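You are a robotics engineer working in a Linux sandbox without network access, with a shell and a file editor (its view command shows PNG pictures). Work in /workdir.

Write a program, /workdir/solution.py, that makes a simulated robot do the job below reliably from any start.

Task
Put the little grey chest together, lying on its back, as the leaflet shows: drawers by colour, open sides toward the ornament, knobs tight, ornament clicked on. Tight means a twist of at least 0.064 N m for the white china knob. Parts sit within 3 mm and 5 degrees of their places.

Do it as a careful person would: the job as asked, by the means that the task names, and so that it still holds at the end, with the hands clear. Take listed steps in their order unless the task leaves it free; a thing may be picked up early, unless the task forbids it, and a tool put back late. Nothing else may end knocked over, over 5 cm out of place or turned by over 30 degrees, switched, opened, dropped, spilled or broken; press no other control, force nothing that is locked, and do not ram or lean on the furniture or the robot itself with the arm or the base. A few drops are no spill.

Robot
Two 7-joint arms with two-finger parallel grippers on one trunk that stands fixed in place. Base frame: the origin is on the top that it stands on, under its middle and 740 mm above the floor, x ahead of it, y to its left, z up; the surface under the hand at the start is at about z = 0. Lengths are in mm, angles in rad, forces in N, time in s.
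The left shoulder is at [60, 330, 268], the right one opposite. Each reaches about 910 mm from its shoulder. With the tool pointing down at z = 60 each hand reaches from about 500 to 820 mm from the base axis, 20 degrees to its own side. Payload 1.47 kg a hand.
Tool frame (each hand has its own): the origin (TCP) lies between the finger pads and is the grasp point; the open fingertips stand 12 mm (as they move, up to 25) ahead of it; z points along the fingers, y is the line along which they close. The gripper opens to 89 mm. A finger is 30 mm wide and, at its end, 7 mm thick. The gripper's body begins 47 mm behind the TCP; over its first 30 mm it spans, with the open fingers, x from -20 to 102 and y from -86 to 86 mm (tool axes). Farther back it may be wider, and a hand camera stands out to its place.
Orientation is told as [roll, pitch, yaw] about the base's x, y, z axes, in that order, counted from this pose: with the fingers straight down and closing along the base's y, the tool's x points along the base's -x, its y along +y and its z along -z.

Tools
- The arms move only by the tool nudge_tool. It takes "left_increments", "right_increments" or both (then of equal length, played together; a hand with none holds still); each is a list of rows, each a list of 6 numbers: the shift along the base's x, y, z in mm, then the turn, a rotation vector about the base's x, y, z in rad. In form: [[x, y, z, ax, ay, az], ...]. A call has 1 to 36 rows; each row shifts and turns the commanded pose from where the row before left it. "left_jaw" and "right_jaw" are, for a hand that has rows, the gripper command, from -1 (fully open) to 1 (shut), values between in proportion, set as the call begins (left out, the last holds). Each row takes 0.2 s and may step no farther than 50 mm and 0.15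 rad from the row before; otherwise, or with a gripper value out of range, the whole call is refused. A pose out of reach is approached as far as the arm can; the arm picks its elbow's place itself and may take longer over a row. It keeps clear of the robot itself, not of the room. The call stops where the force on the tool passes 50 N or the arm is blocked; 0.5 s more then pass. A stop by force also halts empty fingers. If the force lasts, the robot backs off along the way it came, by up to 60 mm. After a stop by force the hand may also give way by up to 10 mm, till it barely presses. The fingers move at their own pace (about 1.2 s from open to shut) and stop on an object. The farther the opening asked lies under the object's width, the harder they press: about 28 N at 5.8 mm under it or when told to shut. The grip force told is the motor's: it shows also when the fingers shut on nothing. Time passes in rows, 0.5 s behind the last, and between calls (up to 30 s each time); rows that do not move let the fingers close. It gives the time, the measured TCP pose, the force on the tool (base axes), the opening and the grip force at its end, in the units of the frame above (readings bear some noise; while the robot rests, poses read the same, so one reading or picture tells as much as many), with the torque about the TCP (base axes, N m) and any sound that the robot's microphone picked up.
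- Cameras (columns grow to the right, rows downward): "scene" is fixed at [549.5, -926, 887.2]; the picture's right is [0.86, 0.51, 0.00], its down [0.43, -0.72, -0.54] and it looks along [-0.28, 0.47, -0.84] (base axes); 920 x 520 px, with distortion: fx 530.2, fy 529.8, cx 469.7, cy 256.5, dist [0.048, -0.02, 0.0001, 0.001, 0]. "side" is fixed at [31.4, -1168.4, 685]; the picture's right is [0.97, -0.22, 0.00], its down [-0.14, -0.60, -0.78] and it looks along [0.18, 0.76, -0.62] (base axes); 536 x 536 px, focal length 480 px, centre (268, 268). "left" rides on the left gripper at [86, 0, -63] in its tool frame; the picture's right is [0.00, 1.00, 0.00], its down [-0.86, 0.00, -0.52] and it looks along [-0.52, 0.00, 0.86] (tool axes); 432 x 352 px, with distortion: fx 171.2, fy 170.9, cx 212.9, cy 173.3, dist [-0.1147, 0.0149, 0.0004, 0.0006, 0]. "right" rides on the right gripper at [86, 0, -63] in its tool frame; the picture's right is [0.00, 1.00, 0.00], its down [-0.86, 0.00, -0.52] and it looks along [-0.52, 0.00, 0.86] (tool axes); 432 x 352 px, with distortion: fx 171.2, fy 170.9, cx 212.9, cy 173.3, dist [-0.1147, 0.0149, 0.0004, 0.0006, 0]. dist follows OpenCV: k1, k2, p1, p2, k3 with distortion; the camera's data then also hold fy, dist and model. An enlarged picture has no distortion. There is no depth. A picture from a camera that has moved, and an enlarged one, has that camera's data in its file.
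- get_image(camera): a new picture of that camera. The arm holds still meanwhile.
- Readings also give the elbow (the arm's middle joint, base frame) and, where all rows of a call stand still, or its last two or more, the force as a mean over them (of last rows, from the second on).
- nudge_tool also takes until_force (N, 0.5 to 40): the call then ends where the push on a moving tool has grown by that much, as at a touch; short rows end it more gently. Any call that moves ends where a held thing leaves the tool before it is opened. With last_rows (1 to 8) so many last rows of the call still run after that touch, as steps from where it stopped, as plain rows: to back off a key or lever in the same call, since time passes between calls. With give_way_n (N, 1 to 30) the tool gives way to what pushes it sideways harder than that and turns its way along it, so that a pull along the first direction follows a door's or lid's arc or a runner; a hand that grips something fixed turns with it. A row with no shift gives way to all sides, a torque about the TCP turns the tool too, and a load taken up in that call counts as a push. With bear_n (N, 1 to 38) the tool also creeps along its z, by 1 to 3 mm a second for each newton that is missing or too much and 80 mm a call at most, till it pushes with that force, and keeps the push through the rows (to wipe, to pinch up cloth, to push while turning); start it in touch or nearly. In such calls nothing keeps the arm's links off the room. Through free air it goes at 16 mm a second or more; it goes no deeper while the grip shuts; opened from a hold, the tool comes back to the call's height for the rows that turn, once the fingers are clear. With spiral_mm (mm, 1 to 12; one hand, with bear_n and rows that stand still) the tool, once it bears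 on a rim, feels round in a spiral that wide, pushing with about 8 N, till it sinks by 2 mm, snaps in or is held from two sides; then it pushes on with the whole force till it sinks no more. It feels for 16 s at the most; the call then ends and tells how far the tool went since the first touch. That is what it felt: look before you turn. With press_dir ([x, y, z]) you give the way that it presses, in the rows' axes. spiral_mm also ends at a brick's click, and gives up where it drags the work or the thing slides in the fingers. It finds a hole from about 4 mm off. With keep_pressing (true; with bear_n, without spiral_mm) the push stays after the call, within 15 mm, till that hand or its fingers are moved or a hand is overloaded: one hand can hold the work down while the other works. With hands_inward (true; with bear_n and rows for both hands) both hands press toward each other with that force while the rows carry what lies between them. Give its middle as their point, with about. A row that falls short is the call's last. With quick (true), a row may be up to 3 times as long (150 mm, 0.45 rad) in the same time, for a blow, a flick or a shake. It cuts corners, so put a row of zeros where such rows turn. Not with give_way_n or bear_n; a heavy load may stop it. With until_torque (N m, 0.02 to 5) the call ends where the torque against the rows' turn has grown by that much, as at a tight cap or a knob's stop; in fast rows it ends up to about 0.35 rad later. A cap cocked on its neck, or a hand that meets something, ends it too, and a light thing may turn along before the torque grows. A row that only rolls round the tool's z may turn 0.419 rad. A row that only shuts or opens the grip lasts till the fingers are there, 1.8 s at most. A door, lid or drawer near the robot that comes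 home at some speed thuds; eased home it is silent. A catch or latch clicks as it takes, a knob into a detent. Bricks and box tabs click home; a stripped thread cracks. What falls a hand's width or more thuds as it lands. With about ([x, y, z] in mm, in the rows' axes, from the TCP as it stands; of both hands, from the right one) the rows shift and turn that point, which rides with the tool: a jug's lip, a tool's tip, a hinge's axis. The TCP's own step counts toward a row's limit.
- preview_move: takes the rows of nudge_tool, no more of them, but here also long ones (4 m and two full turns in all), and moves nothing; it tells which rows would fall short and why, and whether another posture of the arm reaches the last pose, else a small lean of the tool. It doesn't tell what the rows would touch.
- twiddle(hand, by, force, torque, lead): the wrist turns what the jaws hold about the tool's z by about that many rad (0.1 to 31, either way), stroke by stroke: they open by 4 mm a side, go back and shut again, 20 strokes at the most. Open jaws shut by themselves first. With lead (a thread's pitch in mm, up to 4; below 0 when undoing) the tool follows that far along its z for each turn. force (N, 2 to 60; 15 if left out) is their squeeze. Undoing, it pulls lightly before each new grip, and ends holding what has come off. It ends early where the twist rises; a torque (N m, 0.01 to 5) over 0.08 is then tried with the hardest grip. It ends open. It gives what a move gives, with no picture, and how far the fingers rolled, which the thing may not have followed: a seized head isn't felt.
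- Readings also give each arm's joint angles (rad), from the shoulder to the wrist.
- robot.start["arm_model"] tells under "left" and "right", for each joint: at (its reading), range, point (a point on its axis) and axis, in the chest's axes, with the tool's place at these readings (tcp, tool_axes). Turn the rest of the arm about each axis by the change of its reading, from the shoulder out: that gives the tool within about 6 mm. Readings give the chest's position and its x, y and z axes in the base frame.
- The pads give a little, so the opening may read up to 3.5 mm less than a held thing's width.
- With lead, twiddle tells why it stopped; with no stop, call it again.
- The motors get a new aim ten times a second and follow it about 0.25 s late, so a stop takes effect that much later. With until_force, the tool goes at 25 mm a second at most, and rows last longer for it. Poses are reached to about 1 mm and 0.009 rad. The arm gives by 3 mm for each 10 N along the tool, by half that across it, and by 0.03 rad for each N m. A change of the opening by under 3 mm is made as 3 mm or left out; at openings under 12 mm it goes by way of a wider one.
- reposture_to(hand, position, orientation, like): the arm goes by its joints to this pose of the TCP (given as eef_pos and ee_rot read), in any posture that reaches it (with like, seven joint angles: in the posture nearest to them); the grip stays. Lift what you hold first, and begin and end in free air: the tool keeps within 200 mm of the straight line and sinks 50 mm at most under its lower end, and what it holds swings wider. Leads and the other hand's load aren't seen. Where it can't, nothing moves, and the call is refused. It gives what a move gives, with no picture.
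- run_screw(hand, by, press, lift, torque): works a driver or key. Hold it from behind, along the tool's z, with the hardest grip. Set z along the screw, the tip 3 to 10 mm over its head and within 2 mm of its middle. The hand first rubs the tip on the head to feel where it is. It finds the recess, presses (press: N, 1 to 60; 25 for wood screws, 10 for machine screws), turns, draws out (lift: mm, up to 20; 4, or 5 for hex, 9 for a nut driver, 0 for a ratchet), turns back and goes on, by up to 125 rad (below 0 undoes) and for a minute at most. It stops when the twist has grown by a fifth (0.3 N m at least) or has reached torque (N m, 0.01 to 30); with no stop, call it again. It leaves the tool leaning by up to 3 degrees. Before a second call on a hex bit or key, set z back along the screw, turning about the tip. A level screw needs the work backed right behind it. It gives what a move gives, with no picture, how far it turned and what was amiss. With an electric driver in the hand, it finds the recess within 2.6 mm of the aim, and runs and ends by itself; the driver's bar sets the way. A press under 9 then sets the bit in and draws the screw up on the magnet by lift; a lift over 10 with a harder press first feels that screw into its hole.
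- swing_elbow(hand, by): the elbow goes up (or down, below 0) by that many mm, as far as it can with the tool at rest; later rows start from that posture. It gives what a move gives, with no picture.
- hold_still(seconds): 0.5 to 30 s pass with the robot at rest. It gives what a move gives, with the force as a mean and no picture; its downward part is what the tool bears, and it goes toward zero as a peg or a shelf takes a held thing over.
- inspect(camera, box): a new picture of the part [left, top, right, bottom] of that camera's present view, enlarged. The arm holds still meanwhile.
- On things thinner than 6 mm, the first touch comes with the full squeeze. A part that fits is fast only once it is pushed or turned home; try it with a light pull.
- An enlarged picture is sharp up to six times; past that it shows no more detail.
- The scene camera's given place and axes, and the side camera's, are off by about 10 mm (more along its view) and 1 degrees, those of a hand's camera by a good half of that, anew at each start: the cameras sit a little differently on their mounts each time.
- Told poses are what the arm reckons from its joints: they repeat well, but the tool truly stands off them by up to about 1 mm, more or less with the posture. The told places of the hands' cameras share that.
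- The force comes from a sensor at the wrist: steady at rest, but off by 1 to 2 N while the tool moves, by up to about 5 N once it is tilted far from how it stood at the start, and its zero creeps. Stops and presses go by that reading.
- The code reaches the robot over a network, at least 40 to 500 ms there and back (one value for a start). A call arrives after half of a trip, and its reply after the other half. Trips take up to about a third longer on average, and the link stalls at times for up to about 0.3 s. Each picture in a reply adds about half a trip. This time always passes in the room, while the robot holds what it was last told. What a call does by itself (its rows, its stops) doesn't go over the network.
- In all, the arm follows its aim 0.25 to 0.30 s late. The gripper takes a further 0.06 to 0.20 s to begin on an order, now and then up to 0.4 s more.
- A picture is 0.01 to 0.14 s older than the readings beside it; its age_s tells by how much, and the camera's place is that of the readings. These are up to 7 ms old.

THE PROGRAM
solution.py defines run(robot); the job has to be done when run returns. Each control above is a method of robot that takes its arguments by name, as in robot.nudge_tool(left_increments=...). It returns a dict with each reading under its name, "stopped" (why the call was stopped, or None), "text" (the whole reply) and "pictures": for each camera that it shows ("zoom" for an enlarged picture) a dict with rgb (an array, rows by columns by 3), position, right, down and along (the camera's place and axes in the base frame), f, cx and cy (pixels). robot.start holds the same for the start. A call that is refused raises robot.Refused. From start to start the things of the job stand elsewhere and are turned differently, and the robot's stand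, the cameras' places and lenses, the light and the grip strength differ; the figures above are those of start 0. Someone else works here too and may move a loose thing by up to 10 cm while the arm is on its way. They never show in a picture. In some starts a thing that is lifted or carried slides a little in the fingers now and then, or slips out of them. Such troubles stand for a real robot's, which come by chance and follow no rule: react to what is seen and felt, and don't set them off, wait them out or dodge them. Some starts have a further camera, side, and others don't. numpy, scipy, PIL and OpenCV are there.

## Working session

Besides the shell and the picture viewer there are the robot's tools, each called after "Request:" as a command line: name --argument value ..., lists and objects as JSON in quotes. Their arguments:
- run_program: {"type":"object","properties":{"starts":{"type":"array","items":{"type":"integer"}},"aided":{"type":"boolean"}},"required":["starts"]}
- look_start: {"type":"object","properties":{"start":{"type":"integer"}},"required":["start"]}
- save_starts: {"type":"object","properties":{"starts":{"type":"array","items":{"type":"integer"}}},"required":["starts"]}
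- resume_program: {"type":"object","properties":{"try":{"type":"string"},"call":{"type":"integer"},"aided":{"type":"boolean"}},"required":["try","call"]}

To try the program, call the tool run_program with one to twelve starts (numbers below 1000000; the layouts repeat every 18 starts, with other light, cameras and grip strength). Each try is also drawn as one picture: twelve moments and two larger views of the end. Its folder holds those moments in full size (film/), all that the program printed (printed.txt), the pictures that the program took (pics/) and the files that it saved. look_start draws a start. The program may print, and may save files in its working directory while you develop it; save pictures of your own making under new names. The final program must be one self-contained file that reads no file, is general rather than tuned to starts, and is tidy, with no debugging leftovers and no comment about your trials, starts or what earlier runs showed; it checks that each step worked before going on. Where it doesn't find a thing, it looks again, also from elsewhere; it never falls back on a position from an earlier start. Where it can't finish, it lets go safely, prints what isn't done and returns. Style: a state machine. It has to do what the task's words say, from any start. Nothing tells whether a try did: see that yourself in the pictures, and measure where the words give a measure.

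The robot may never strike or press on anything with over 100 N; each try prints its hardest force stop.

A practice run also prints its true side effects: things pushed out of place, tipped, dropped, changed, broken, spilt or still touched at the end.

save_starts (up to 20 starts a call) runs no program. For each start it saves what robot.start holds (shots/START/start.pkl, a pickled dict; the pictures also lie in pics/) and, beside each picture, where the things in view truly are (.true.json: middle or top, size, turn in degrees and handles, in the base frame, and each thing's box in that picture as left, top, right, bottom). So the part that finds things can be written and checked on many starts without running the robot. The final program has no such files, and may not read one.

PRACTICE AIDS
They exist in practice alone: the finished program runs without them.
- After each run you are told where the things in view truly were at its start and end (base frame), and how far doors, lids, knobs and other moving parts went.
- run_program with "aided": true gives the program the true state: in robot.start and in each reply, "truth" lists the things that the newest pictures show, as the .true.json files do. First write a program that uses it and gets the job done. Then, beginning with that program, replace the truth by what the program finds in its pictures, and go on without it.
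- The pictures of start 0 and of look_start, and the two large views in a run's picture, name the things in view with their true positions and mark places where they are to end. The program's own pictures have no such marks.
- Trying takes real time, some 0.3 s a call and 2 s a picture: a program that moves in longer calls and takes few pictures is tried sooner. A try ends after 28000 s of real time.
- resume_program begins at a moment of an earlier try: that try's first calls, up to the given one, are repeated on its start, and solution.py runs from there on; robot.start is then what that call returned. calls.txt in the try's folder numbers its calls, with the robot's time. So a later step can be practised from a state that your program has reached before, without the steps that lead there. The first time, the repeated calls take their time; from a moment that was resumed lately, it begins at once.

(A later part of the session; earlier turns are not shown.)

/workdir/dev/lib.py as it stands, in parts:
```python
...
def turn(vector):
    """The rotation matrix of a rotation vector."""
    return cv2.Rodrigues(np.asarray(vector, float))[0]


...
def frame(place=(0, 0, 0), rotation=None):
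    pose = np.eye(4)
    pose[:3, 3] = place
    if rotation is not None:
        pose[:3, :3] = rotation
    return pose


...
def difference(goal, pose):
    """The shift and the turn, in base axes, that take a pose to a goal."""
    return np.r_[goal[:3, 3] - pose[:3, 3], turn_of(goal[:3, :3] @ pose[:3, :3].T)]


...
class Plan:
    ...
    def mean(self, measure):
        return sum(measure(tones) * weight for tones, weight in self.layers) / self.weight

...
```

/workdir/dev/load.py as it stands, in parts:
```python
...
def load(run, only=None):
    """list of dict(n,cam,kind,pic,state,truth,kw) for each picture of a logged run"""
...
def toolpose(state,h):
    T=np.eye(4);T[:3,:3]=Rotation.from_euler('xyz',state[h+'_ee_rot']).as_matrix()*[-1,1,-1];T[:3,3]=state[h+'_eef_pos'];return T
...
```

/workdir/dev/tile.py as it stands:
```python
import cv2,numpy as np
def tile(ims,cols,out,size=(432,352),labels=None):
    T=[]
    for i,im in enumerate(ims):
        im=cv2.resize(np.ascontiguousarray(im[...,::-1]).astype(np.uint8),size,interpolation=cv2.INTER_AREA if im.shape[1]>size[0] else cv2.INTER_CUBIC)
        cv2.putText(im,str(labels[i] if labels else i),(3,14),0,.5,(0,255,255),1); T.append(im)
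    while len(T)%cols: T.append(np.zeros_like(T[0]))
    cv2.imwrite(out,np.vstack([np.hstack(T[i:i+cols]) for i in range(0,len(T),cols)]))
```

```bash
cd /workdir/dev; cat > t12.py <<'E'
from util import *
np.set_printoptions(suppress=True,linewidth=200,precision=1)
allE=[]
for run in sys.argv[1:]:
  cmd={}; 
  for l in open(f'../runs/{run}/log.jsonl'):
    d=json.loads(l); r=d['reply']; k=d['kw']
    if 'refused' in r: continue
    if d['name']=='reposture_to':
        h=k['hand']; cmd[h]=toolpose({h+'_ee_rot':k['orientation'],h+'_eef_pos':k['position']},h); e=difference(toolpose(r,h),cmd[h])*[1,1,1,1e3,1e3,1e3]; seg=[e]; allE.append(seg)
    elif d['name']=='nudge_tool':
        h='left' if 'left_increments' in k else 'right'
        if h not in cmd: continue
        if r['stopped']: del cmd[h]; continue
        for row in k[h+'_increments']: cmd[h]=frame(cmd[h][:3,3]+row[:3],turn(row[3:])@cmd[h][:3,:3])
        seg.append(difference(toolpose(r,h),cmd[h])*[1,1,1,1e3,1e3,1e3])
print('after reposture sd',np.std([s[0] for s in allE],0))
for s in allE:
    if len(s)>6: s=np.array(s); print(len(s),'first',s[0],'mean',s[1:].mean(0).round(2),'sd',s[1:].std(0).round(2))
s=np.array([s for s in allE if len(s)>15][1]); print(s)
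E
python t12.py 016_start46 016_start53; python calls.py 016_start46 1 245 | grep -c nudge; head -60 ../runs/016_start46/printed.txt
```

```text
after reposture sd [0.3 0.4 0.3 2.8 2.1 2.7]
16 first [ 0.1  0.9  0.6 -1.8  2.2  0.1] mean [ 0.3 -0.3 -0.1 -0.2 -0.3  0.9] sd [0.4 0.3 0.4 0.5 1.  2. ]
22 first [ 0.3 -0.5 -0.4 -2.  -0.  -3.2] mean [ 0.1 -0.4  0.1  0.7 -0.3 -0.8] sd [0.3 0.3 0.3 2.9 2.7 2.6]
9 first [ 0.3  0.3  0.3  5.2  1.5 -3.7] mean [-0.5  0.1  0.5 -1.7 -0.2 -0.7] sd [0.4 0.4 0.4 2.1 1.9 3. ]
19 first [ 0.1  0.6 -0.2 -3.  -0.   2.4] mean [-0.4  0.1 -0.2 -1.1 -0.1 -0.2] sd [0.5 0.4 0.5 2.6 3.  2.3]
15 first [-0.1 -0.1 -0.1  5.2  1.5 -0.3] mean [-0.1  0.1 -0.4 -1.  -1.   0.7] sd [0.3 0.4 0.4 2.8 2.5 2.3]
20 first [-0.3 -0.1 -0.4  0.   0.  -0.4] mean [ 0.4  0.3  0.  -0.6 -1.  -2.9] sd [0.3 0.3 0.7 2.4 1.3 2.1]
15 first [ 0.  -0.3 -0.6  1.9  2.3 -0.9] mean [ 0.1  0.4  0.1  0.1  1.5 -0.2] sd [0.3 0.3 0.3 2.1 3.  2.1]
19 first [ 0.8  1.2 -0.3  2.   2.   6.1] mean [ 0.6 -0.1 -0.1 -2.6 -0.6 -0.2] sd [0.2 0.2 0.6 3.2 0.7 2.5]
16 first [ 0.8  0.2  0.5  1.7 -1.1 -2.5] mean [-0.4  0.2 -0.4  0.9  1.5  0.6] sd [0.3 0.3 0.3 2.3 2.5 2.3]
9 first [0.1 0.  0.  4.9 2.3 1.2] mean [ 0.2 -0.2 -0.  -2.3  0.1  0.1] sd [0.3 0.3 0.3 1.9 2.1 1.9]
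19 first [-0.   0.6  0.  -4.2 -1.4  3.9] mean [ 0.2  0.3 -0.1 -0.3 -0.9  0.1] sd [0.3 0.4 0.3 2.7 2.5 3. ]
[[ 0.3 -0.5 -0.4 -2.  -0.  -3.2]
 [-0.3 -0.4 -0.2 -4.  -2.1  2.7]
 [-0.   0.2  0.1 -6.  -2.   0.6]
 [-0.1 -0.4 -0.  -1.6  5.  -0.1]
 [ 0.3  0.5  0.3  2.6 -1.4 -0. ]
 [ 0.1 -0.   0.3 -0.4 -0.4 -1.1]
 [ 0.2 -0.2  0.2  0.1 -3.1  3.5]
 [ 0.2 -0.5  0.3  0.4 -5.2 -2.9]
 [ 0.3 -0.8  0.2  5.6  1.7  0.8]
 [ 0.6 -0.1  0.   5.  -2.3  4.9]
 [ 0.4 -0.5  0.6 -1.7  1.5 -1.4]
 [ 0.8  0.1  0.1  0.   0.1 -6.7]
 [ 0.6 -0.3  0.   0.4 -2.4 -2.9]
 [ 0.3 -0.6 -0.2  0.7 -2.6 -0.8]
 [ 0.2 -0.7  0.5  1.1 -5.1  1.3]
 [-0.  -0.8 -0.5  4.4 -0.8 -3.1]
 [-0.3 -0.3  0.1  5.4  1.2 -1.1]
 [-0.1 -0.2 -0.2 -2.6  4.1 -1.1]
 [-0.1 -0.4 -0.1  1.4  3.2 -1.1]
 [-0.5 -0.4  0.4  1.4  1.2 -3.1]
 [-0.1 -0.9 -0.   1.4  1.2 -3.1]
 [-0.2 -0.8 -0.2  1.4  1.2 -3.1]]
145
[0] SURVEY 
   chest [np.float64(0.54), np.float64(0.47), np.float64(0.27)] [np.float64(0.82), np.float64(0.49)]
   mount left 7 0.84 0.77 [ 6.24  1.42 14.25] [-6.3 -0.1  5.2] [3.1025e+02 3.2030e+01 9.0000e-02]
   mount right 7 0.84 0.79 [ 0.27  0.83 13.97] [ 8.1 -4.2  5.5] [3.1091e+02 2.9510e+01 9.0000e-02]
[103] NEXT 
[103] PICK long divider
   errand right [ 0.32 -0.3   0.    2.31  0.    1.13  2.  ] 20 28 False
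   seen 1.0 79 [-0.504  1.698  0.048 -0.    -0.     0.   ]
   grip 6.1 1.0 [0.32 0.08 0.84] [-0.3  0.1 -0.1]
[164] AIM long divider
   chest 0.95 158 [-0.083 -0.255 -0.039 -0.001 -0.    -0.001]
   held 0.96 313 [-7.940e-01  5.910e-01 -1.028e+00  1.000e-03 -0.000e+00  1.000e-03]
   chest 0.94 588 [-0.512  0.807  0.958 -0.003 -0.001  0.003]
[178] INSERT long divider
   aimed [ 0.163  0.2   -2.57  -0.     0.003 -0.003] [-0.1  0.1 -0.7]
   first 64.08 [ 2.63e-01  1.00e-01  6.93e+00 -3.00e-03 -4.00e-03  4.00e-03] [ 0.4  0.  -0.3] [-0.01 -0.04  0.05] None
   down 24.98 [ 5.630e-01 -4.000e-01  4.603e+01 -4.000e-03 -6.000e-03  2.000e-03] [-0.3 -0.1 -0.2] None
[203] CHECK long divider
   check 0.93 0.96 204 [-1.80e-01 -2.30e-02  6.71e+00  1.00e-03 -5.00e-03  0.00e+00]
[205] NEXT long divider
[205] PICK right short divider
   errand right [ 0.37 -0.43  0.    2.42  0.    1.15 -1.1 ] 20 28 False
   seen 0.98 47 [ 0.143  1.321  0.058 -0.     0.    -0.005]
   grip 6.1 0.97 [-0.32 -0.04  0.14] [0.  0.2 0. ]
[232] AIM right short divider
   chest 0.94 235 [ 0.746 -0.542  0.02  -0.    -0.    -0.001]
   held 0.95 228 [ 1.092 -0.2   -1.458  0.002 -0.005  0.002]
   chest 0.96 800 [ 0.038  0.744  0.531 -0.003 -0.003  0.001]
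[241] INSERT right short divider
   aimed [ 2.740e-01 -3.620e-01 -1.848e+00 -7.000e-03  1.000e-03 -6.000e-03] [-0.2  0.  -0.5]
   first 65.56 [ 7.400e-02 -4.620e-01  5.452e+00  1.000e-03 -4.000e-03  2.000e-03] [ 0.2  0.3 -0.5] [-0.01 -0.03  0.01] None
   down 23.64 [ 7.4000e-02 -7.6200e-01  4.7352e+01  5.0000e-03  3.0000e-03  2.0000e-03] [-0.1  0.8 -0.4] None
[266] CHECK right short divider
   check 0.9 0.99 151 [-0.305  0.344  1.266 -0.003  0.002 -0.002]
[268] NEXT right short divider
[268] PICK left short divider
   errand right [ 0.43 -0.56  0.    2.52  0.    1.18 -1.04] 28 28 False
   seen 1.0 45 [-0.012  1.984  0.054 -0.     0.    -0.008]
   grip 6.1 1.0 [-0.6   0.11  0.74] [-0.1  0.3  0.1]
[300] AIM left short divider
   chest 0.95 271 [ 0.047 -0.932  0.436 -0.    -0.    -0.002]
   held 0.96 225 [ 9.450e-01 -2.120e-01 -1.346e+00  3.000e-03 -7.000e-03  1.000e-03]
   chest 0.94 827 [ 0.019  0.764  0.806 -0.003 -0.002  0.001]
[309] INSERT left short divider
   aimed [ 1.48e-01  1.14e+00 -2.05e+00 -1.00e-03  0.00e+00 -6.00e-03] [-0.2  0.3 -0.3]
   first 64.26 [ 1.48e-01 -7.60e-01  6.75e+00  7.00e-03 -2.00e-03  3.00e-03] [0.1 0.4 0. ] [ 0.   -0.01  0.  ] None
   down 23.46 [-2.520e-01 -1.160e+00  4.755e+01  7.000e-03 -4.000e-03  3.000e-03] [-0.2  0.3 -0.3] None
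[335] CHECK left short divider
   check 0.92 0.98 199 [-1.910e-01 -0.000e+00  2.902e+00 -1.100e-02 -1.000e-03 -4.000e-03]
[337] NEXT left short divider
[337] PICK green drawer
   errand left [-0.05 -0.52  0.    2.49  0.    1.17  0.83] 28 28 False
   seen 0.88 86 [-0.157 -0.508  0.169  0.     0.    -0.011]
   grip 56.9 0.88 [-0.06 -0.    0.14] [ 0.3 -0.3  0.4]
[376] AIM green drawer
   chest 0.91 185 [-1.255  2.518 -0.03  -0.     0.    -0.004]
   held 0.88 447 [ 0.421  0.387 -0.948 -0.005  0.002  0.002]
   chest 0.94 420 [ 3.110e-01 -6.200e-01  1.101e+00  0.000e+00  1.000e-03  3.000e-03]
[386] INSERT green drawer
   aimed [-0.213  0.133 -2.099  0.003 -0.    -0.003] [0.5 0.1 0. ]
```

```bash
cd /workdir/dev; cat > tr.py <<'E'
import sys,json
run,word=sys.argv[1:3]; last=None; st=None
a,b=(int(sys.argv[3]),int(sys.argv[4])) if len(sys.argv)>3 else (0,99999)
for l in open(f'/workdir/runs/{run}/log.jsonl'):
    d=json.loads(l); r=d['reply']
    if 'clock' in r and 'left_eef_pos' in r: st=r
    if not a<=d['n']<=b: continue
    t=[(x['centre'],x['yaw'],x['tilt'],x['foot_top_z']) for x in r.get('truth') or [] if word in x['name']]
    if t and t!=last: print(d['n'],d['name'],st['clock'],t,st[d['kw'].get('camera','left').replace('scene','left')+'_eef_pos']); last=t
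E
python tr.py 016_start53 long 45 90; python tr.py 016_start46 divider 50 190 | cut -c1-250
```

```text
45 reposture_to 135.8 [([454.0, -228.0, 41.0], -87.0, 0, [8.0, 74.0])] [21.2, 627.9, 330.2]
54 nudge_tool 148.2 [([453.0, -228.0, 41.0], -87.0, 0, [8.0, 74.0])] [21.2, 627.9, 330.2]
55 nudge_tool 150.5 [([453.0, -229.0, 127.0], -87.0, 0, [94.0, 160.0])] [21.2, 627.9, 330.2]
56 nudge_tool 151.9 [([453.0, -227.0, 198.0], -87.0, 0, [165.0, 231.0])] [21.2, 627.8, 330.2]
57 reposture_to 154.1 [([388.0, 50.0, 192.0], -8.0, 0, [159.0, 225.0])] [21.0, 628.0, 330.2]
58 preview_move 154.1 [([388.0, 49.0, 192.0], -8.0, 0, [158.0, 225.0])] [21.0, 628.0, 330.2]
59 nudge_tool 155.5 [([388.0, 48.0, 183.0], -8.0, 0, [150.0, 216.0])] [21.2, 627.9, 330.2]
60 get_image 155.5 [([388.0, 49.0, 183.0], -8.0, 0, [150.0, 216.0])] [389.0, 48.0, 231.1]
61 nudge_tool 160.1 [([388.0, 51.0, 103.0], -8.0, 0, [70.0, 137.0])] [21.2, 627.9, 330.2]
62 nudge_tool 161.4 [([388.0, 50.0, 103.0], -8.0, 0, [70.0, 137.0])] [21.2, 627.9, 330.2]
63 nudge_tool 162.6 [([388.0, 50.0, 104.0], -8.0, 0, [71.0, 138.0])] [21.2, 627.9, 330.2]
64 nudge_tool 163.8 [([387.0, 50.0, 103.0], -8.0, 0, [70.0, 136.0])] [21.2, 627.8, 330.2]
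65 nudge_tool 165.1 [([389.0, 50.0, 104.0], -8.0, 0, [70.0, 137.0])] [21.2, 627.9, 330.2]
66 nudge_tool 166.3 [([388.0, 50.0, 104.0], -8.0, 1, [70.0, 138.0])] [21.2, 627.9, 330.2]
67 nudge_tool 167.6 [([388.0, 50.0, 104.0], -8.0, 0, [70.0, 137.0])] [21.2, 627.9, 330.2]
70 inspect 167.6 [([388.0, 50.0, 103.0], -8.0, 0, [70.0, 137.0])] [388.7, 50.2, 152.0]
71 nudge_tool 170.2 [([388.0, 50.0, 107.0], -8.0, 2, [70.0, 144.0])] [21.2, 627.9, 330.2]
75 nudge_tool 172.8 [([388.0, 51.0, 104.0], -8.0, 2, [67.0, 141.0])] [21.2, 627.8, 330.2]
76 nudge_tool 174.0 [([388.0, 50.0, 103.0], -8.0, 2, [66.0, 140.0])] [21.2, 627.9, 330.2]
77 nudge_tool 175.2 [([388.0, 51.0, 104.0], -7.0, 3, [66.0, 141.0])] [21.2, 627.9, 330.2]
78 nudge_tool 176.4 [([388.0, 51.0, 103.0], -8.0, 3, [65.0, 140.0])] [21.1, 627.9, 330.2]
79 nudge_tool 177.7 [([388.0, 51.0, 103.0], -8.0, 2, [65.0, 140.0])] [21.2, 627.9, 330.2]
80 nudge_tool 178.9 [([388.0, 51.0, 103.0], -8.0, 3, [66.0, 141.0])] [21.2, 627.9, 330.2]
81 nudge_tool 180.2 [([388.0, 50.0, 103.0], -7.0, 3, [66.0, 140.0])] [21.2, 627.8, 330.2]
82 nudge_tool 181.4 [([388.0, 50.0, 103.0], -8.0, 3, [66.0, 140.0])] [21.2, 627.9, 330.2]
84 nudge_tool 187.0 [([388.0, 51.0, 98.0], -8.0, 3, [60.0, 136.0])] [21.2, 627.9, 330.2]
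85 nudge_tool 195.0 [([382.0, 54.0, 92.0], -6.0, 8, [46.0, 137.0])] [21.1, 627.9, 330.2]
86 nudge_tool 199.7 [([379.0, 55.0, 74.0], -6.0, 19, [11.0, 137.0])] [21.2, 627.9, 330.2]
87 nudge_tool 217.2 [([379.0, 55.0, 70.0], -3.0, 22, [4.0, 137.0])] [21.2, 627.8, 330.2]
88 nudge_tool 219.8 [([403.0, 49.0, 179.0], -3.0, 22, [112.0, 246.0])] [21.2, 627.8, 330.2]
50 nudge_tool 144.5 [([423.0, -205.0, 41.0], -96.0, 0, [8.0, 74.0]), ([344.0, -197.0, 41.0], -96.0, 0, [8.0, 74.0]), ([384.0, -201.0, 41.0], -96.0, 0, [8.0, 74.0])] [21.4, 627.6, 330.2]
62 nudge_tool 162.9 [([423.0, -204.0, 128.0], -96.0, 0, [95.0, 161.0]), ([344.0, -197.0, 41.0], -96.0, 0, [8.0, 74.0]), ([384.0, -201.0, 41.0], -96.0, 0, [8.0, 74.0])] [21.4, 627.6, 330.2]
63 nudge_tool 164.4 [([424.0, -207.0, 198.0], -96.0, 0, [165.0, 231.0]), ([344.0, -197.0, 41.0], -96.0, 0, [8.0, 74.0]), ([384.0, -201.0, 41.0], -96.0, 0, [8.0, 74.0])] [21.4, 627.6, 330.2]
64 reposture_to 166.9 [([311.0, 32.0, 198.0], -90.0, 0, [165.0, 232.0]), ([344.0, -197.0, 41.0], -96.0, 0, [8.0, 74.0]), ([384.0, -201.0, 41.0], -96.0, 0, [8.0, 74.0])] [21.5, 627.6, 330.2]
66 nudge_tool 169.1 [([310.0, 32.0, 190.0], -89.0, 0, [157.0, 223.0]), ([344.0, -197.0, 41.0], -96.0, 0, [8.0, 74.0]), ([384.0, -201.0, 41.0], -96.0, 0, [8.0, 74.0])] [21.4, 627.6, 330.2]
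68 nudge_tool 173.8 [([311.0, 32.0, 110.0], -90.0, 0, [77.0, 143.0]), ([344.0, -197.0, 41.0], -96.0, 0, [8.0, 74.0]), ([384.0, -201.0, 41.0], -96.0, 0, [8.0, 74.0])] [21.4, 627.6, 330.2]
69 nudge_tool 175.2 [([310.0, 31.0, 110.0], -90.0, 1, [77.0, 144.0]), ([344.0, -197.0, 41.0], -96.0, 0, [8.0, 74.0]), ([384.0, -201.0, 41.0], -96.0, 0, [8.0, 74.0])] [21.4, 627.6, 330.2]
70 nudge_tool 176.5 [([311.0, 32.0, 110.0], -90.0, 0, [77.0, 144.0]), ([344.0, -197.0, 41.0], -96.0, 0, [8.0, 74.0]), ([384.0, -201.0, 41.0], -96.0, 0, [8.0, 74.0])] [21.4, 627.6, 330.2]
71 nudge_tool 177.7 [([311.0, 31.0, 110.0], -90.0, 0, [77.0, 143.0]), ([344.0, -197.0, 41.0], -96.0, 0, [8.0, 74.0]), ([384.0, -201.0, 41.0], -96.0, 0, [8.0, 74.0])] [21.4, 627.6, 330.2]
75 nudge_tool 180.7 [([311.0, 32.0, 106.0], -89.0, 0, [73.0, 139.0]), ([344.0, -197.0, 41.0], -96.0, 0, [8.0, 74.0]), ([384.0, -201.0, 41.0], -96.0, 0, [8.0, 74.0])] [21.4, 627.6, 330.2]
76 nudge_tool 182.0 [([311.0, 32.0, 106.0], -90.0, 0, [73.0, 139.0]), ([344.0, -197.0, 41.0], -96.0, 0, [8.0, 74.0]), ([384.0, -201.0, 41.0], -96.0, 0, [8.0, 74.0])] [21.4, 627.6, 330.2]
77 nudge_tool 183.3 [([311.0, 32.0, 106.0], -89.0, 1, [73.0, 139.0]), ([344.0, -197.0, 41.0], -96.0, 0, [8.0, 74.0]), ([384.0, -201.0, 41.0], -96.0, 0, [8.0, 74.0])] [21.4, 627.6, 330.2]
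78 nudge_tool 184.6 [([311.0, 33.0, 106.0], -89.0, 0, [73.0, 139.0]), ([344.0, -197.0, 41.0], -96.0, 0, [8.0, 74.0]), ([384.0, -201.0, 41.0], -96.0, 0, [8.0, 74.0])] [21.4, 627.6, 330.2]
79 nudge_tool 185.8 [([311.0, 31.0, 107.0], -90.0, 1, [73.0, 140.0]), ([344.0, -197.0, 41.0], -96.0, 0, [8.0, 74.0]), ([384.0, -201.0, 41.0], -96.0, 0, [8.0, 74.0])] [21.4, 627.6, 330.2]
80 nudge_tool 187.1 [([311.0, 32.0, 106.0], -90.0, 0, [73.0, 139.0]), ([344.0, -197.0, 41.0], -96.0, 0, [8.0, 74.0]), ([384.0, -201.0, 41.0], -96.0, 0, [8.0, 74.0])] [21.4, 627.6, 330.2]
81 nudge_tool 188.4 [([311.0, 31.0, 106.0], -89.0, 0, [73.0, 139.0]), ([344.0, -197.0, 41.0], -96.0, 0, [8.0, 74.0]), ([384.0, -201.0, 41.0], -96.0, 0, [8.0, 74.0])] [21.4, 627.6, 330.2]
83 nudge_tool 191.1 [([311.0, 32.0, 107.0], -89.0, 0, [74.0, 140.0]), ([344.0, -197.0, 41.0], -96.0, 0, [8.0, 74.0]), ([384.0, -201.0, 41.0], -96.0, 0, [8.0, 74.0])] [21.4, 627.6, 330.2]
84 nudge_tool 196.4 [([311.0, 32.0, 97.0], -90.0, 0, [64.0, 131.0]), ([344.0, -197.0, 41.0], -96.0, 0, [8.0, 74.0]), ([384.0, -201.0, 41.0], -96.0, 0, [8.0, 74.0])] [21.4, 627.6, 330.2]
85 nudge_tool 201.2 [([311.0, 32.0, 58.0], -89.0, 0, [25.0, 91.0]), ([344.0, -197.0, 41.0], -96.0, 0, [8.0, 74.0]), ([384.0, -201.0, 41.0], -96.0, 0, [8.0, 74.0])] [21.4, 627.6, 330.2]
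86 nudge_tool 202.8 [([310.0, 32.0, 38.0], -89.0, 0, [5.0, 71.0]), ([344.0, -197.0, 41.0], -96.0, 0, [8.0, 74.0]), ([384.0, -201.0, 41.0], -96.0, 0, [8.0, 74.0])] [21.4, 627.6, 330.2]
103 nudge_tool 230.9 [([310.0, 32.0, 38.0], -89.0, 0, [5.0, 71.0]), ([344.0, -197.0, 41.0], -96.0, 0, [8.0, 74.0]), ([384.0, -201.0, 127.0], -96.0, 0, [94.0, 160.0])] [21.4, 627.6, 330.2]
104 nudge_tool 232.3 [([310.0, 32.0, 38.0], -89.0, 0, [5.0, 71.0]), ([344.0, -197.0, 41.0], -96.0, 0, [8.0, 74.0]), ([383.0, -202.0, 197.0], -96.0, 1, [164.0, 230.0])] [21.4, 627.6, 330.2]
105 reposture_to 234.7 [([310.0, 32.0, 38.0], -89.0, 0, [5.0, 71.0]), ([344.0, -197.0, 41.0], -96.0, 0, [8.0, 74.0]), ([308.0, -1.0, 198.0], 1.0, 0, [165.0, 231.0])] [21.3, 627.6, 330.2]
107 nudge_tool 236.1 [([310.0, 32.0, 38.0], -89.0, 0, [5.0, 71.0]), ([344.0, -197.0, 41.0], -96.0, 0, [8.0, 74.0]), ([308.0, -2.0, 189.0], 1.0, 0, [156.0, 222.0])] [21.4, 627.6, 330.2]
108 get_image 236.1 [([310.0, 32.0, 38.0], -89.0, 0, [5.0, 71.0]), ([344.0, -197.0, 41.0], -96.0, 0, [8.0, 74.0]), ([308.0, -2.0, 190.0], 1.0, 0, [157.0, 223.0])] [310.5, -2.7, 231.3]
109 nudge_tool 240.9 [([310.0, 32.0, 38.0], -89.0, 0, [5.0, 71.0]), ([344.0, -197.0, 41.0], -96.0, 0, [8.0, 74.0]), ([309.0, -2.0, 110.0], 1.0, 0, [77.0, 143.0])] [21.4, 627.6, 330.2]
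110 get_image 240.9 [([310.0, 32.0, 38.0], -89.0, 0, [5.0, 71.0]), ([344.0, -197.0, 41.0], -96.0, 0, [8.0, 74.0]), ([309.0, -2.0, 111.0], 1.0, 0, [78.0, 144.0])] [311.5, -2.6, 152.4]
113 nudge_tool 244.5 [([310.0, 32.0, 38.0], -89.0, 0, [5.0, 71.0]), ([344.0, -197.0, 41.0], -96.0, 0, [8.0, 74.0]), ([311.0, 0.0, 106.0], 1.0, 1, [72.0, 139.0])] [21.4, 627.6, 330.2]
115 nudge_tool 247.1 [([310.0, 32.0, 38.0], -89.0, 0, [5.0, 71.0]), ([344.0, -197.0, 41.0], -96.0, 0, [8.0, 74.0]), ([311.0, -1.0, 106.0], 1.0, 0, [72.0, 139.0])] [21.4, 627.6, 330.2]
116 nudge_tool 248.4 [([310.0, 32.0, 38.0], -89.0, 0, [5.0, 71.0]), ([344.0, -197.0, 41.0], -96.0, 0, [8.0, 74.0]), ([311.0, 0.0, 105.0], 1.0, 1, [72.0, 139.0])] [21.4, 627.6, 330.2]
117 nudge_tool 249.6 [([310.0, 32.0, 38.0], -89.0, 0, [5.0, 71.0]), ([344.0, -197.0, 41.0], -96.0, 0, [8.0, 74.0]), ([311.0, 0.0, 105.0], 1.0, 0, [72.0, 139.0])] [21.4, 627.6, 330.2]
118 nudge_tool 250.9 [([310.0, 32.0, 38.0], -89.0, 0, [5.0, 71.0]), ([344.0, -197.0, 41.0], -96.0, 0, [8.0, 74.0]), ([311.0, -1.0, 105.0], 1.0, 1, [72.0, 139.0])] [21.4, 627.6, 330.2]
120 nudge_tool 253.5 [([310.0, 32.0, 38.0], -89.0, 0, [5.0, 71.0]), ([344.0, -197.0, 41.0], -96.0, 0, [8.0, 74.0]), ([310.0, -1.0, 105.0], 1.0, 0, [72.0, 138.0])] [21.4, 627.6, 330.2]
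121 nudge_tool 254.8 [([310.0, 32.0, 38.0], -89.0, 0, [5.0, 71.0]), ([344.0, -197.0, 41.0], -96.0, 0, [8.0, 74.0]), ([311.0, 0.0, 105.0], 1.0, 1, [72.0, 139.0])] [21.4, 627.6, 330.2]
122 nudge_tool 259.7 [([310.0, 32.0, 38.0], -89.0, 0, [5.0, 71.0]), ([344.0, -197.0, 41.0], -96.0, 0, [8.0, 74.0]), ([311.0, 0.0, 98.0], 1.0, 1, [64.0, 131.0])] [21.4, 627.6, 330.2]
123 nudge_tool 264.8 [([310.0, 32.0, 38.0], -89.0, 0, [5.0, 71.0]), ([344.0, -197.0, 41.0], -96.0, 0, [8.0, 74.0]), ([311.0, 0.0, 56.0], 1.0, 0, [23.0, 89.0])] [21.4, 627.6, 330.2]
124 nudge_tool 266.2 [([310.0, 32.0, 38.0], -89.0, 0, [5.0, 71.0]), ([344.0, -197.0, 41.0], -96.0, 0, [8.0, 74.0]), ([311.0, 0.0, 38.0], 1.0, 0, [5.0, 71.0])] [21.4, 627.6, 330.2]
146 nudge_tool 296.7 [([310.0, 32.0, 38.0], -89.0, 0, [5.0, 71.0]), ([345.0, -197.0, 41.0], -96.0, 1, [8.0, 74.0]), ([311.0, 0.0, 38.0], 1.0, 0, [5.0, 71.0])] [21.4, 627.6, 330.2]
147 nudge_tool 299.0 [([310.0, 32.0, 38.0], -89.0, 0, [5.0, 71.0]), ([344.0, -197.0, 127.0], -96.0, 1, [94.0, 161.0]), ([311.0, 0.0, 38.0], 1.0, 0, [5.0, 71.0])] [21.4, 627.6, 330.2]
148 nudge_tool 300.5 [([310.0, 32.0, 38.0], -89.0, 0, [5.0, 71.0]), ([345.0, -197.0, 199.0], -96.0, 1, [166.0, 233.0]), ([311.0, 0.0, 38.0], 1.0, 0, [5.0, 71.0])] [21.4, 627.6, 330.2]
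149 reposture_to 302.9 [([310.0, 32.0, 38.0], -89.0, 0, [5.0, 71.0]), ([308.0, 63.0, 198.0], 1.0, 0, [165.0, 231.0]), ([311.0, 0.0, 38.0], 1.0, 0, [5.0, 71.0])] [21.3, 627.7, 330.2]
150 preview_move 302.9 [([310.0, 32.0, 38.0], -89.0, 0, [5.0, 71.0]), ([307.0, 63.0, 199.0], 1.0, 0, [166.0, 232.0]), ([311.0, 0.0, 38.0], 1.0, 0, [5.0, 71.0])] [21.3, 627.7, 330.2]
151 nudge_tool 304.3 [([310.0, 32.0, 38.0], -89.0, 0, [5.0, 71.0]), ([308.0, 63.0, 190.0], 1.0, 0, [157.0, 223.0]), ([311.0, 0.0, 38.0], 1.0, 0, [5.0, 71.0])] [21.4, 627.6, 330.2]
153 nudge_tool 309.0 [([310.0, 32.0, 38.0], -89.0, 0, [5.0, 71.0]), ([309.0, 62.0, 110.0], 0.0, 0, [77.0, 143.0]), ([311.0, 0.0, 38.0], 1.0, 0, [5.0, 71.0])] [21.4, 627.6, 330.2]
154 get_image 309.0 [([310.0, 32.0, 38.0], -89.0, 0, [5.0, 71.0]), ([309.0, 62.0, 110.0], 1.0, 0, [77.0, 143.0]), ([311.0, 0.0, 38.0], 1.0, 0, [5.0, 71.0])] [311.5, 61.2, 151.6]
157 nudge_tool 312.4 [([310.0, 32.0, 38.0], -89.0, 0, [5.0, 71.0]), ([311.0, 63.0, 106.0], 1.0, 0, [73.0, 140.0]), ([311.0, 0.0, 38.0], 1.0, 0, [5.0, 71.0])] [21.4, 627.6, 330.2]
158 nudge_tool 313.7 [([310.0, 32.0, 38.0], -89.0, 0, [5.0, 71.0]), ([311.0, 63.0, 105.0], 1.0, 1, [71.0, 138.0]), ([311.0, 0.0, 38.0], 1.0, 0, [5.0, 71.0])] [21.4, 627.6, 330.2]
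159 nudge_tool 315.0 [([310.0, 32.0, 38.0], -89.0, 0, [5.0, 71.0]), ([310.0, 64.0, 106.0], 1.0, 1, [73.0, 139.0]), ([311.0, 0.0, 38.0], 1.0, 0, [5.0, 71.0])] [21.4, 627.6, 330.2]
160 nudge_tool 316.4 [([310.0, 32.0, 38.0], -89.0, 0, [5.0, 71.0]), ([310.0, 63.0, 105.0], 1.0, 1, [71.0, 138.0]), ([311.0, 0.0, 38.0], 1.0, 0, [5.0, 71.0])] [21.4, 627.6, 330.2]
161 nudge_tool 317.6 [([310.0, 32.0, 38.0], -89.0, 0, [5.0, 71.0]), ([311.0, 63.0, 106.0], 1.0, 1, [72.0, 139.0]), ([311.0, 0.0, 38.0], 1.0, 0, [5.0, 71.0])] [21.4, 627.6, 330.2]
162 nudge_tool 318.9 [([310.0, 32.0, 38.0], -89.0, 0, [5.0, 71.0]), ([311.0, 63.0, 105.0], 1.0, 1, [72.0, 139.0]), ([311.0, 0.0, 38.0], 1.0, 0, [5.0, 71.0])] [21.4, 627.6, 330.2]
163 nudge_tool 320.2 [([310.0, 32.0, 38.0], -89.0, 0, [5.0, 71.0]), ([310.0, 63.0, 105.0], 1.0, 1, [72.0, 139.0]), ([311.0, 0.0, 38.0], 1.0, 0, [5.0, 71.0])] [21.4, 627.6, 330.2]
165 nudge_tool 322.8 [([310.0, 32.0, 38.0], -89.0, 0, [5.0, 71.0]), ([310.0, 62.0, 105.0], 1.0, 1, [72.0, 139.0]), ([311.0, 0.0, 38.0], 1.0, 0, [5.0, 71.0])] [21.4, 627.6, 330.2]
166 nudge_tool 327.8 [([310.0, 32.0, 38.0], -89.0, 0, [5.0, 71.0]), ([310.0, 64.0, 97.0], 1.0, 1, [63.0, 130.0]), ([311.0, 0.0, 38.0], 1.0, 0, [5.0, 71.0])] [21.4, 627.6, 330.2]
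167 nudge_tool 332.7 [([310.0, 32.0, 38.0], -89.0, 0, [5.0, 71.0]), ([310.0, 64.0, 56.0], 1.0, 1, [22.0, 89.0]), ([311.0, 0.0, 38.0], 1.0, 0, [5.0, 71.0])] [21.4, 627.6, 330.2]
168 nudge_tool 333.8 [([310.0, 32.0, 38.0], -89.0, 0, [5.0, 71.0]), ([310.0, 64.0, 57.0], 0.0, 1, [24.0, 91.0]), ([311.0, 0.0, 38.0], 1.0, 0, [5.0, 71.0])] [21.4, 627.6, 330.2]
169 nudge_tool 335.2 [([310.0, 32.0, 38.0], -89.0, 0, [5.0, 71.0]), ([310.0, 64.0, 38.0], 1.0, 0, [5.0, 71.0]), ([311.0, 0.0, 38.0], 1.0, 0, [5.0, 71.0])] [21.4, 627.6, 330.2]
```

```bash
cd /workdir/dev; python - <<'E'
from util import *
es=load('../runs/016_start53'); ims=[e['pic']['rgb'] for e in es if e['n'] in (60,68,69,70)]
es=load('../runs/016_start46'); k=[e for e in es if 160<e['state']['clock']<206]; print([(e['n'],e['kind']) for e in k]); ims+=[e['pic']['rgb'] for e in k][-4:]
tile(ims,4,'../v/a.png')
E
```

```text
[(67, 'right'), (72, 'right'), (73, 'zoom'), (74, 'zoom'), (88, 'right'), (89, 'zoom')]
```

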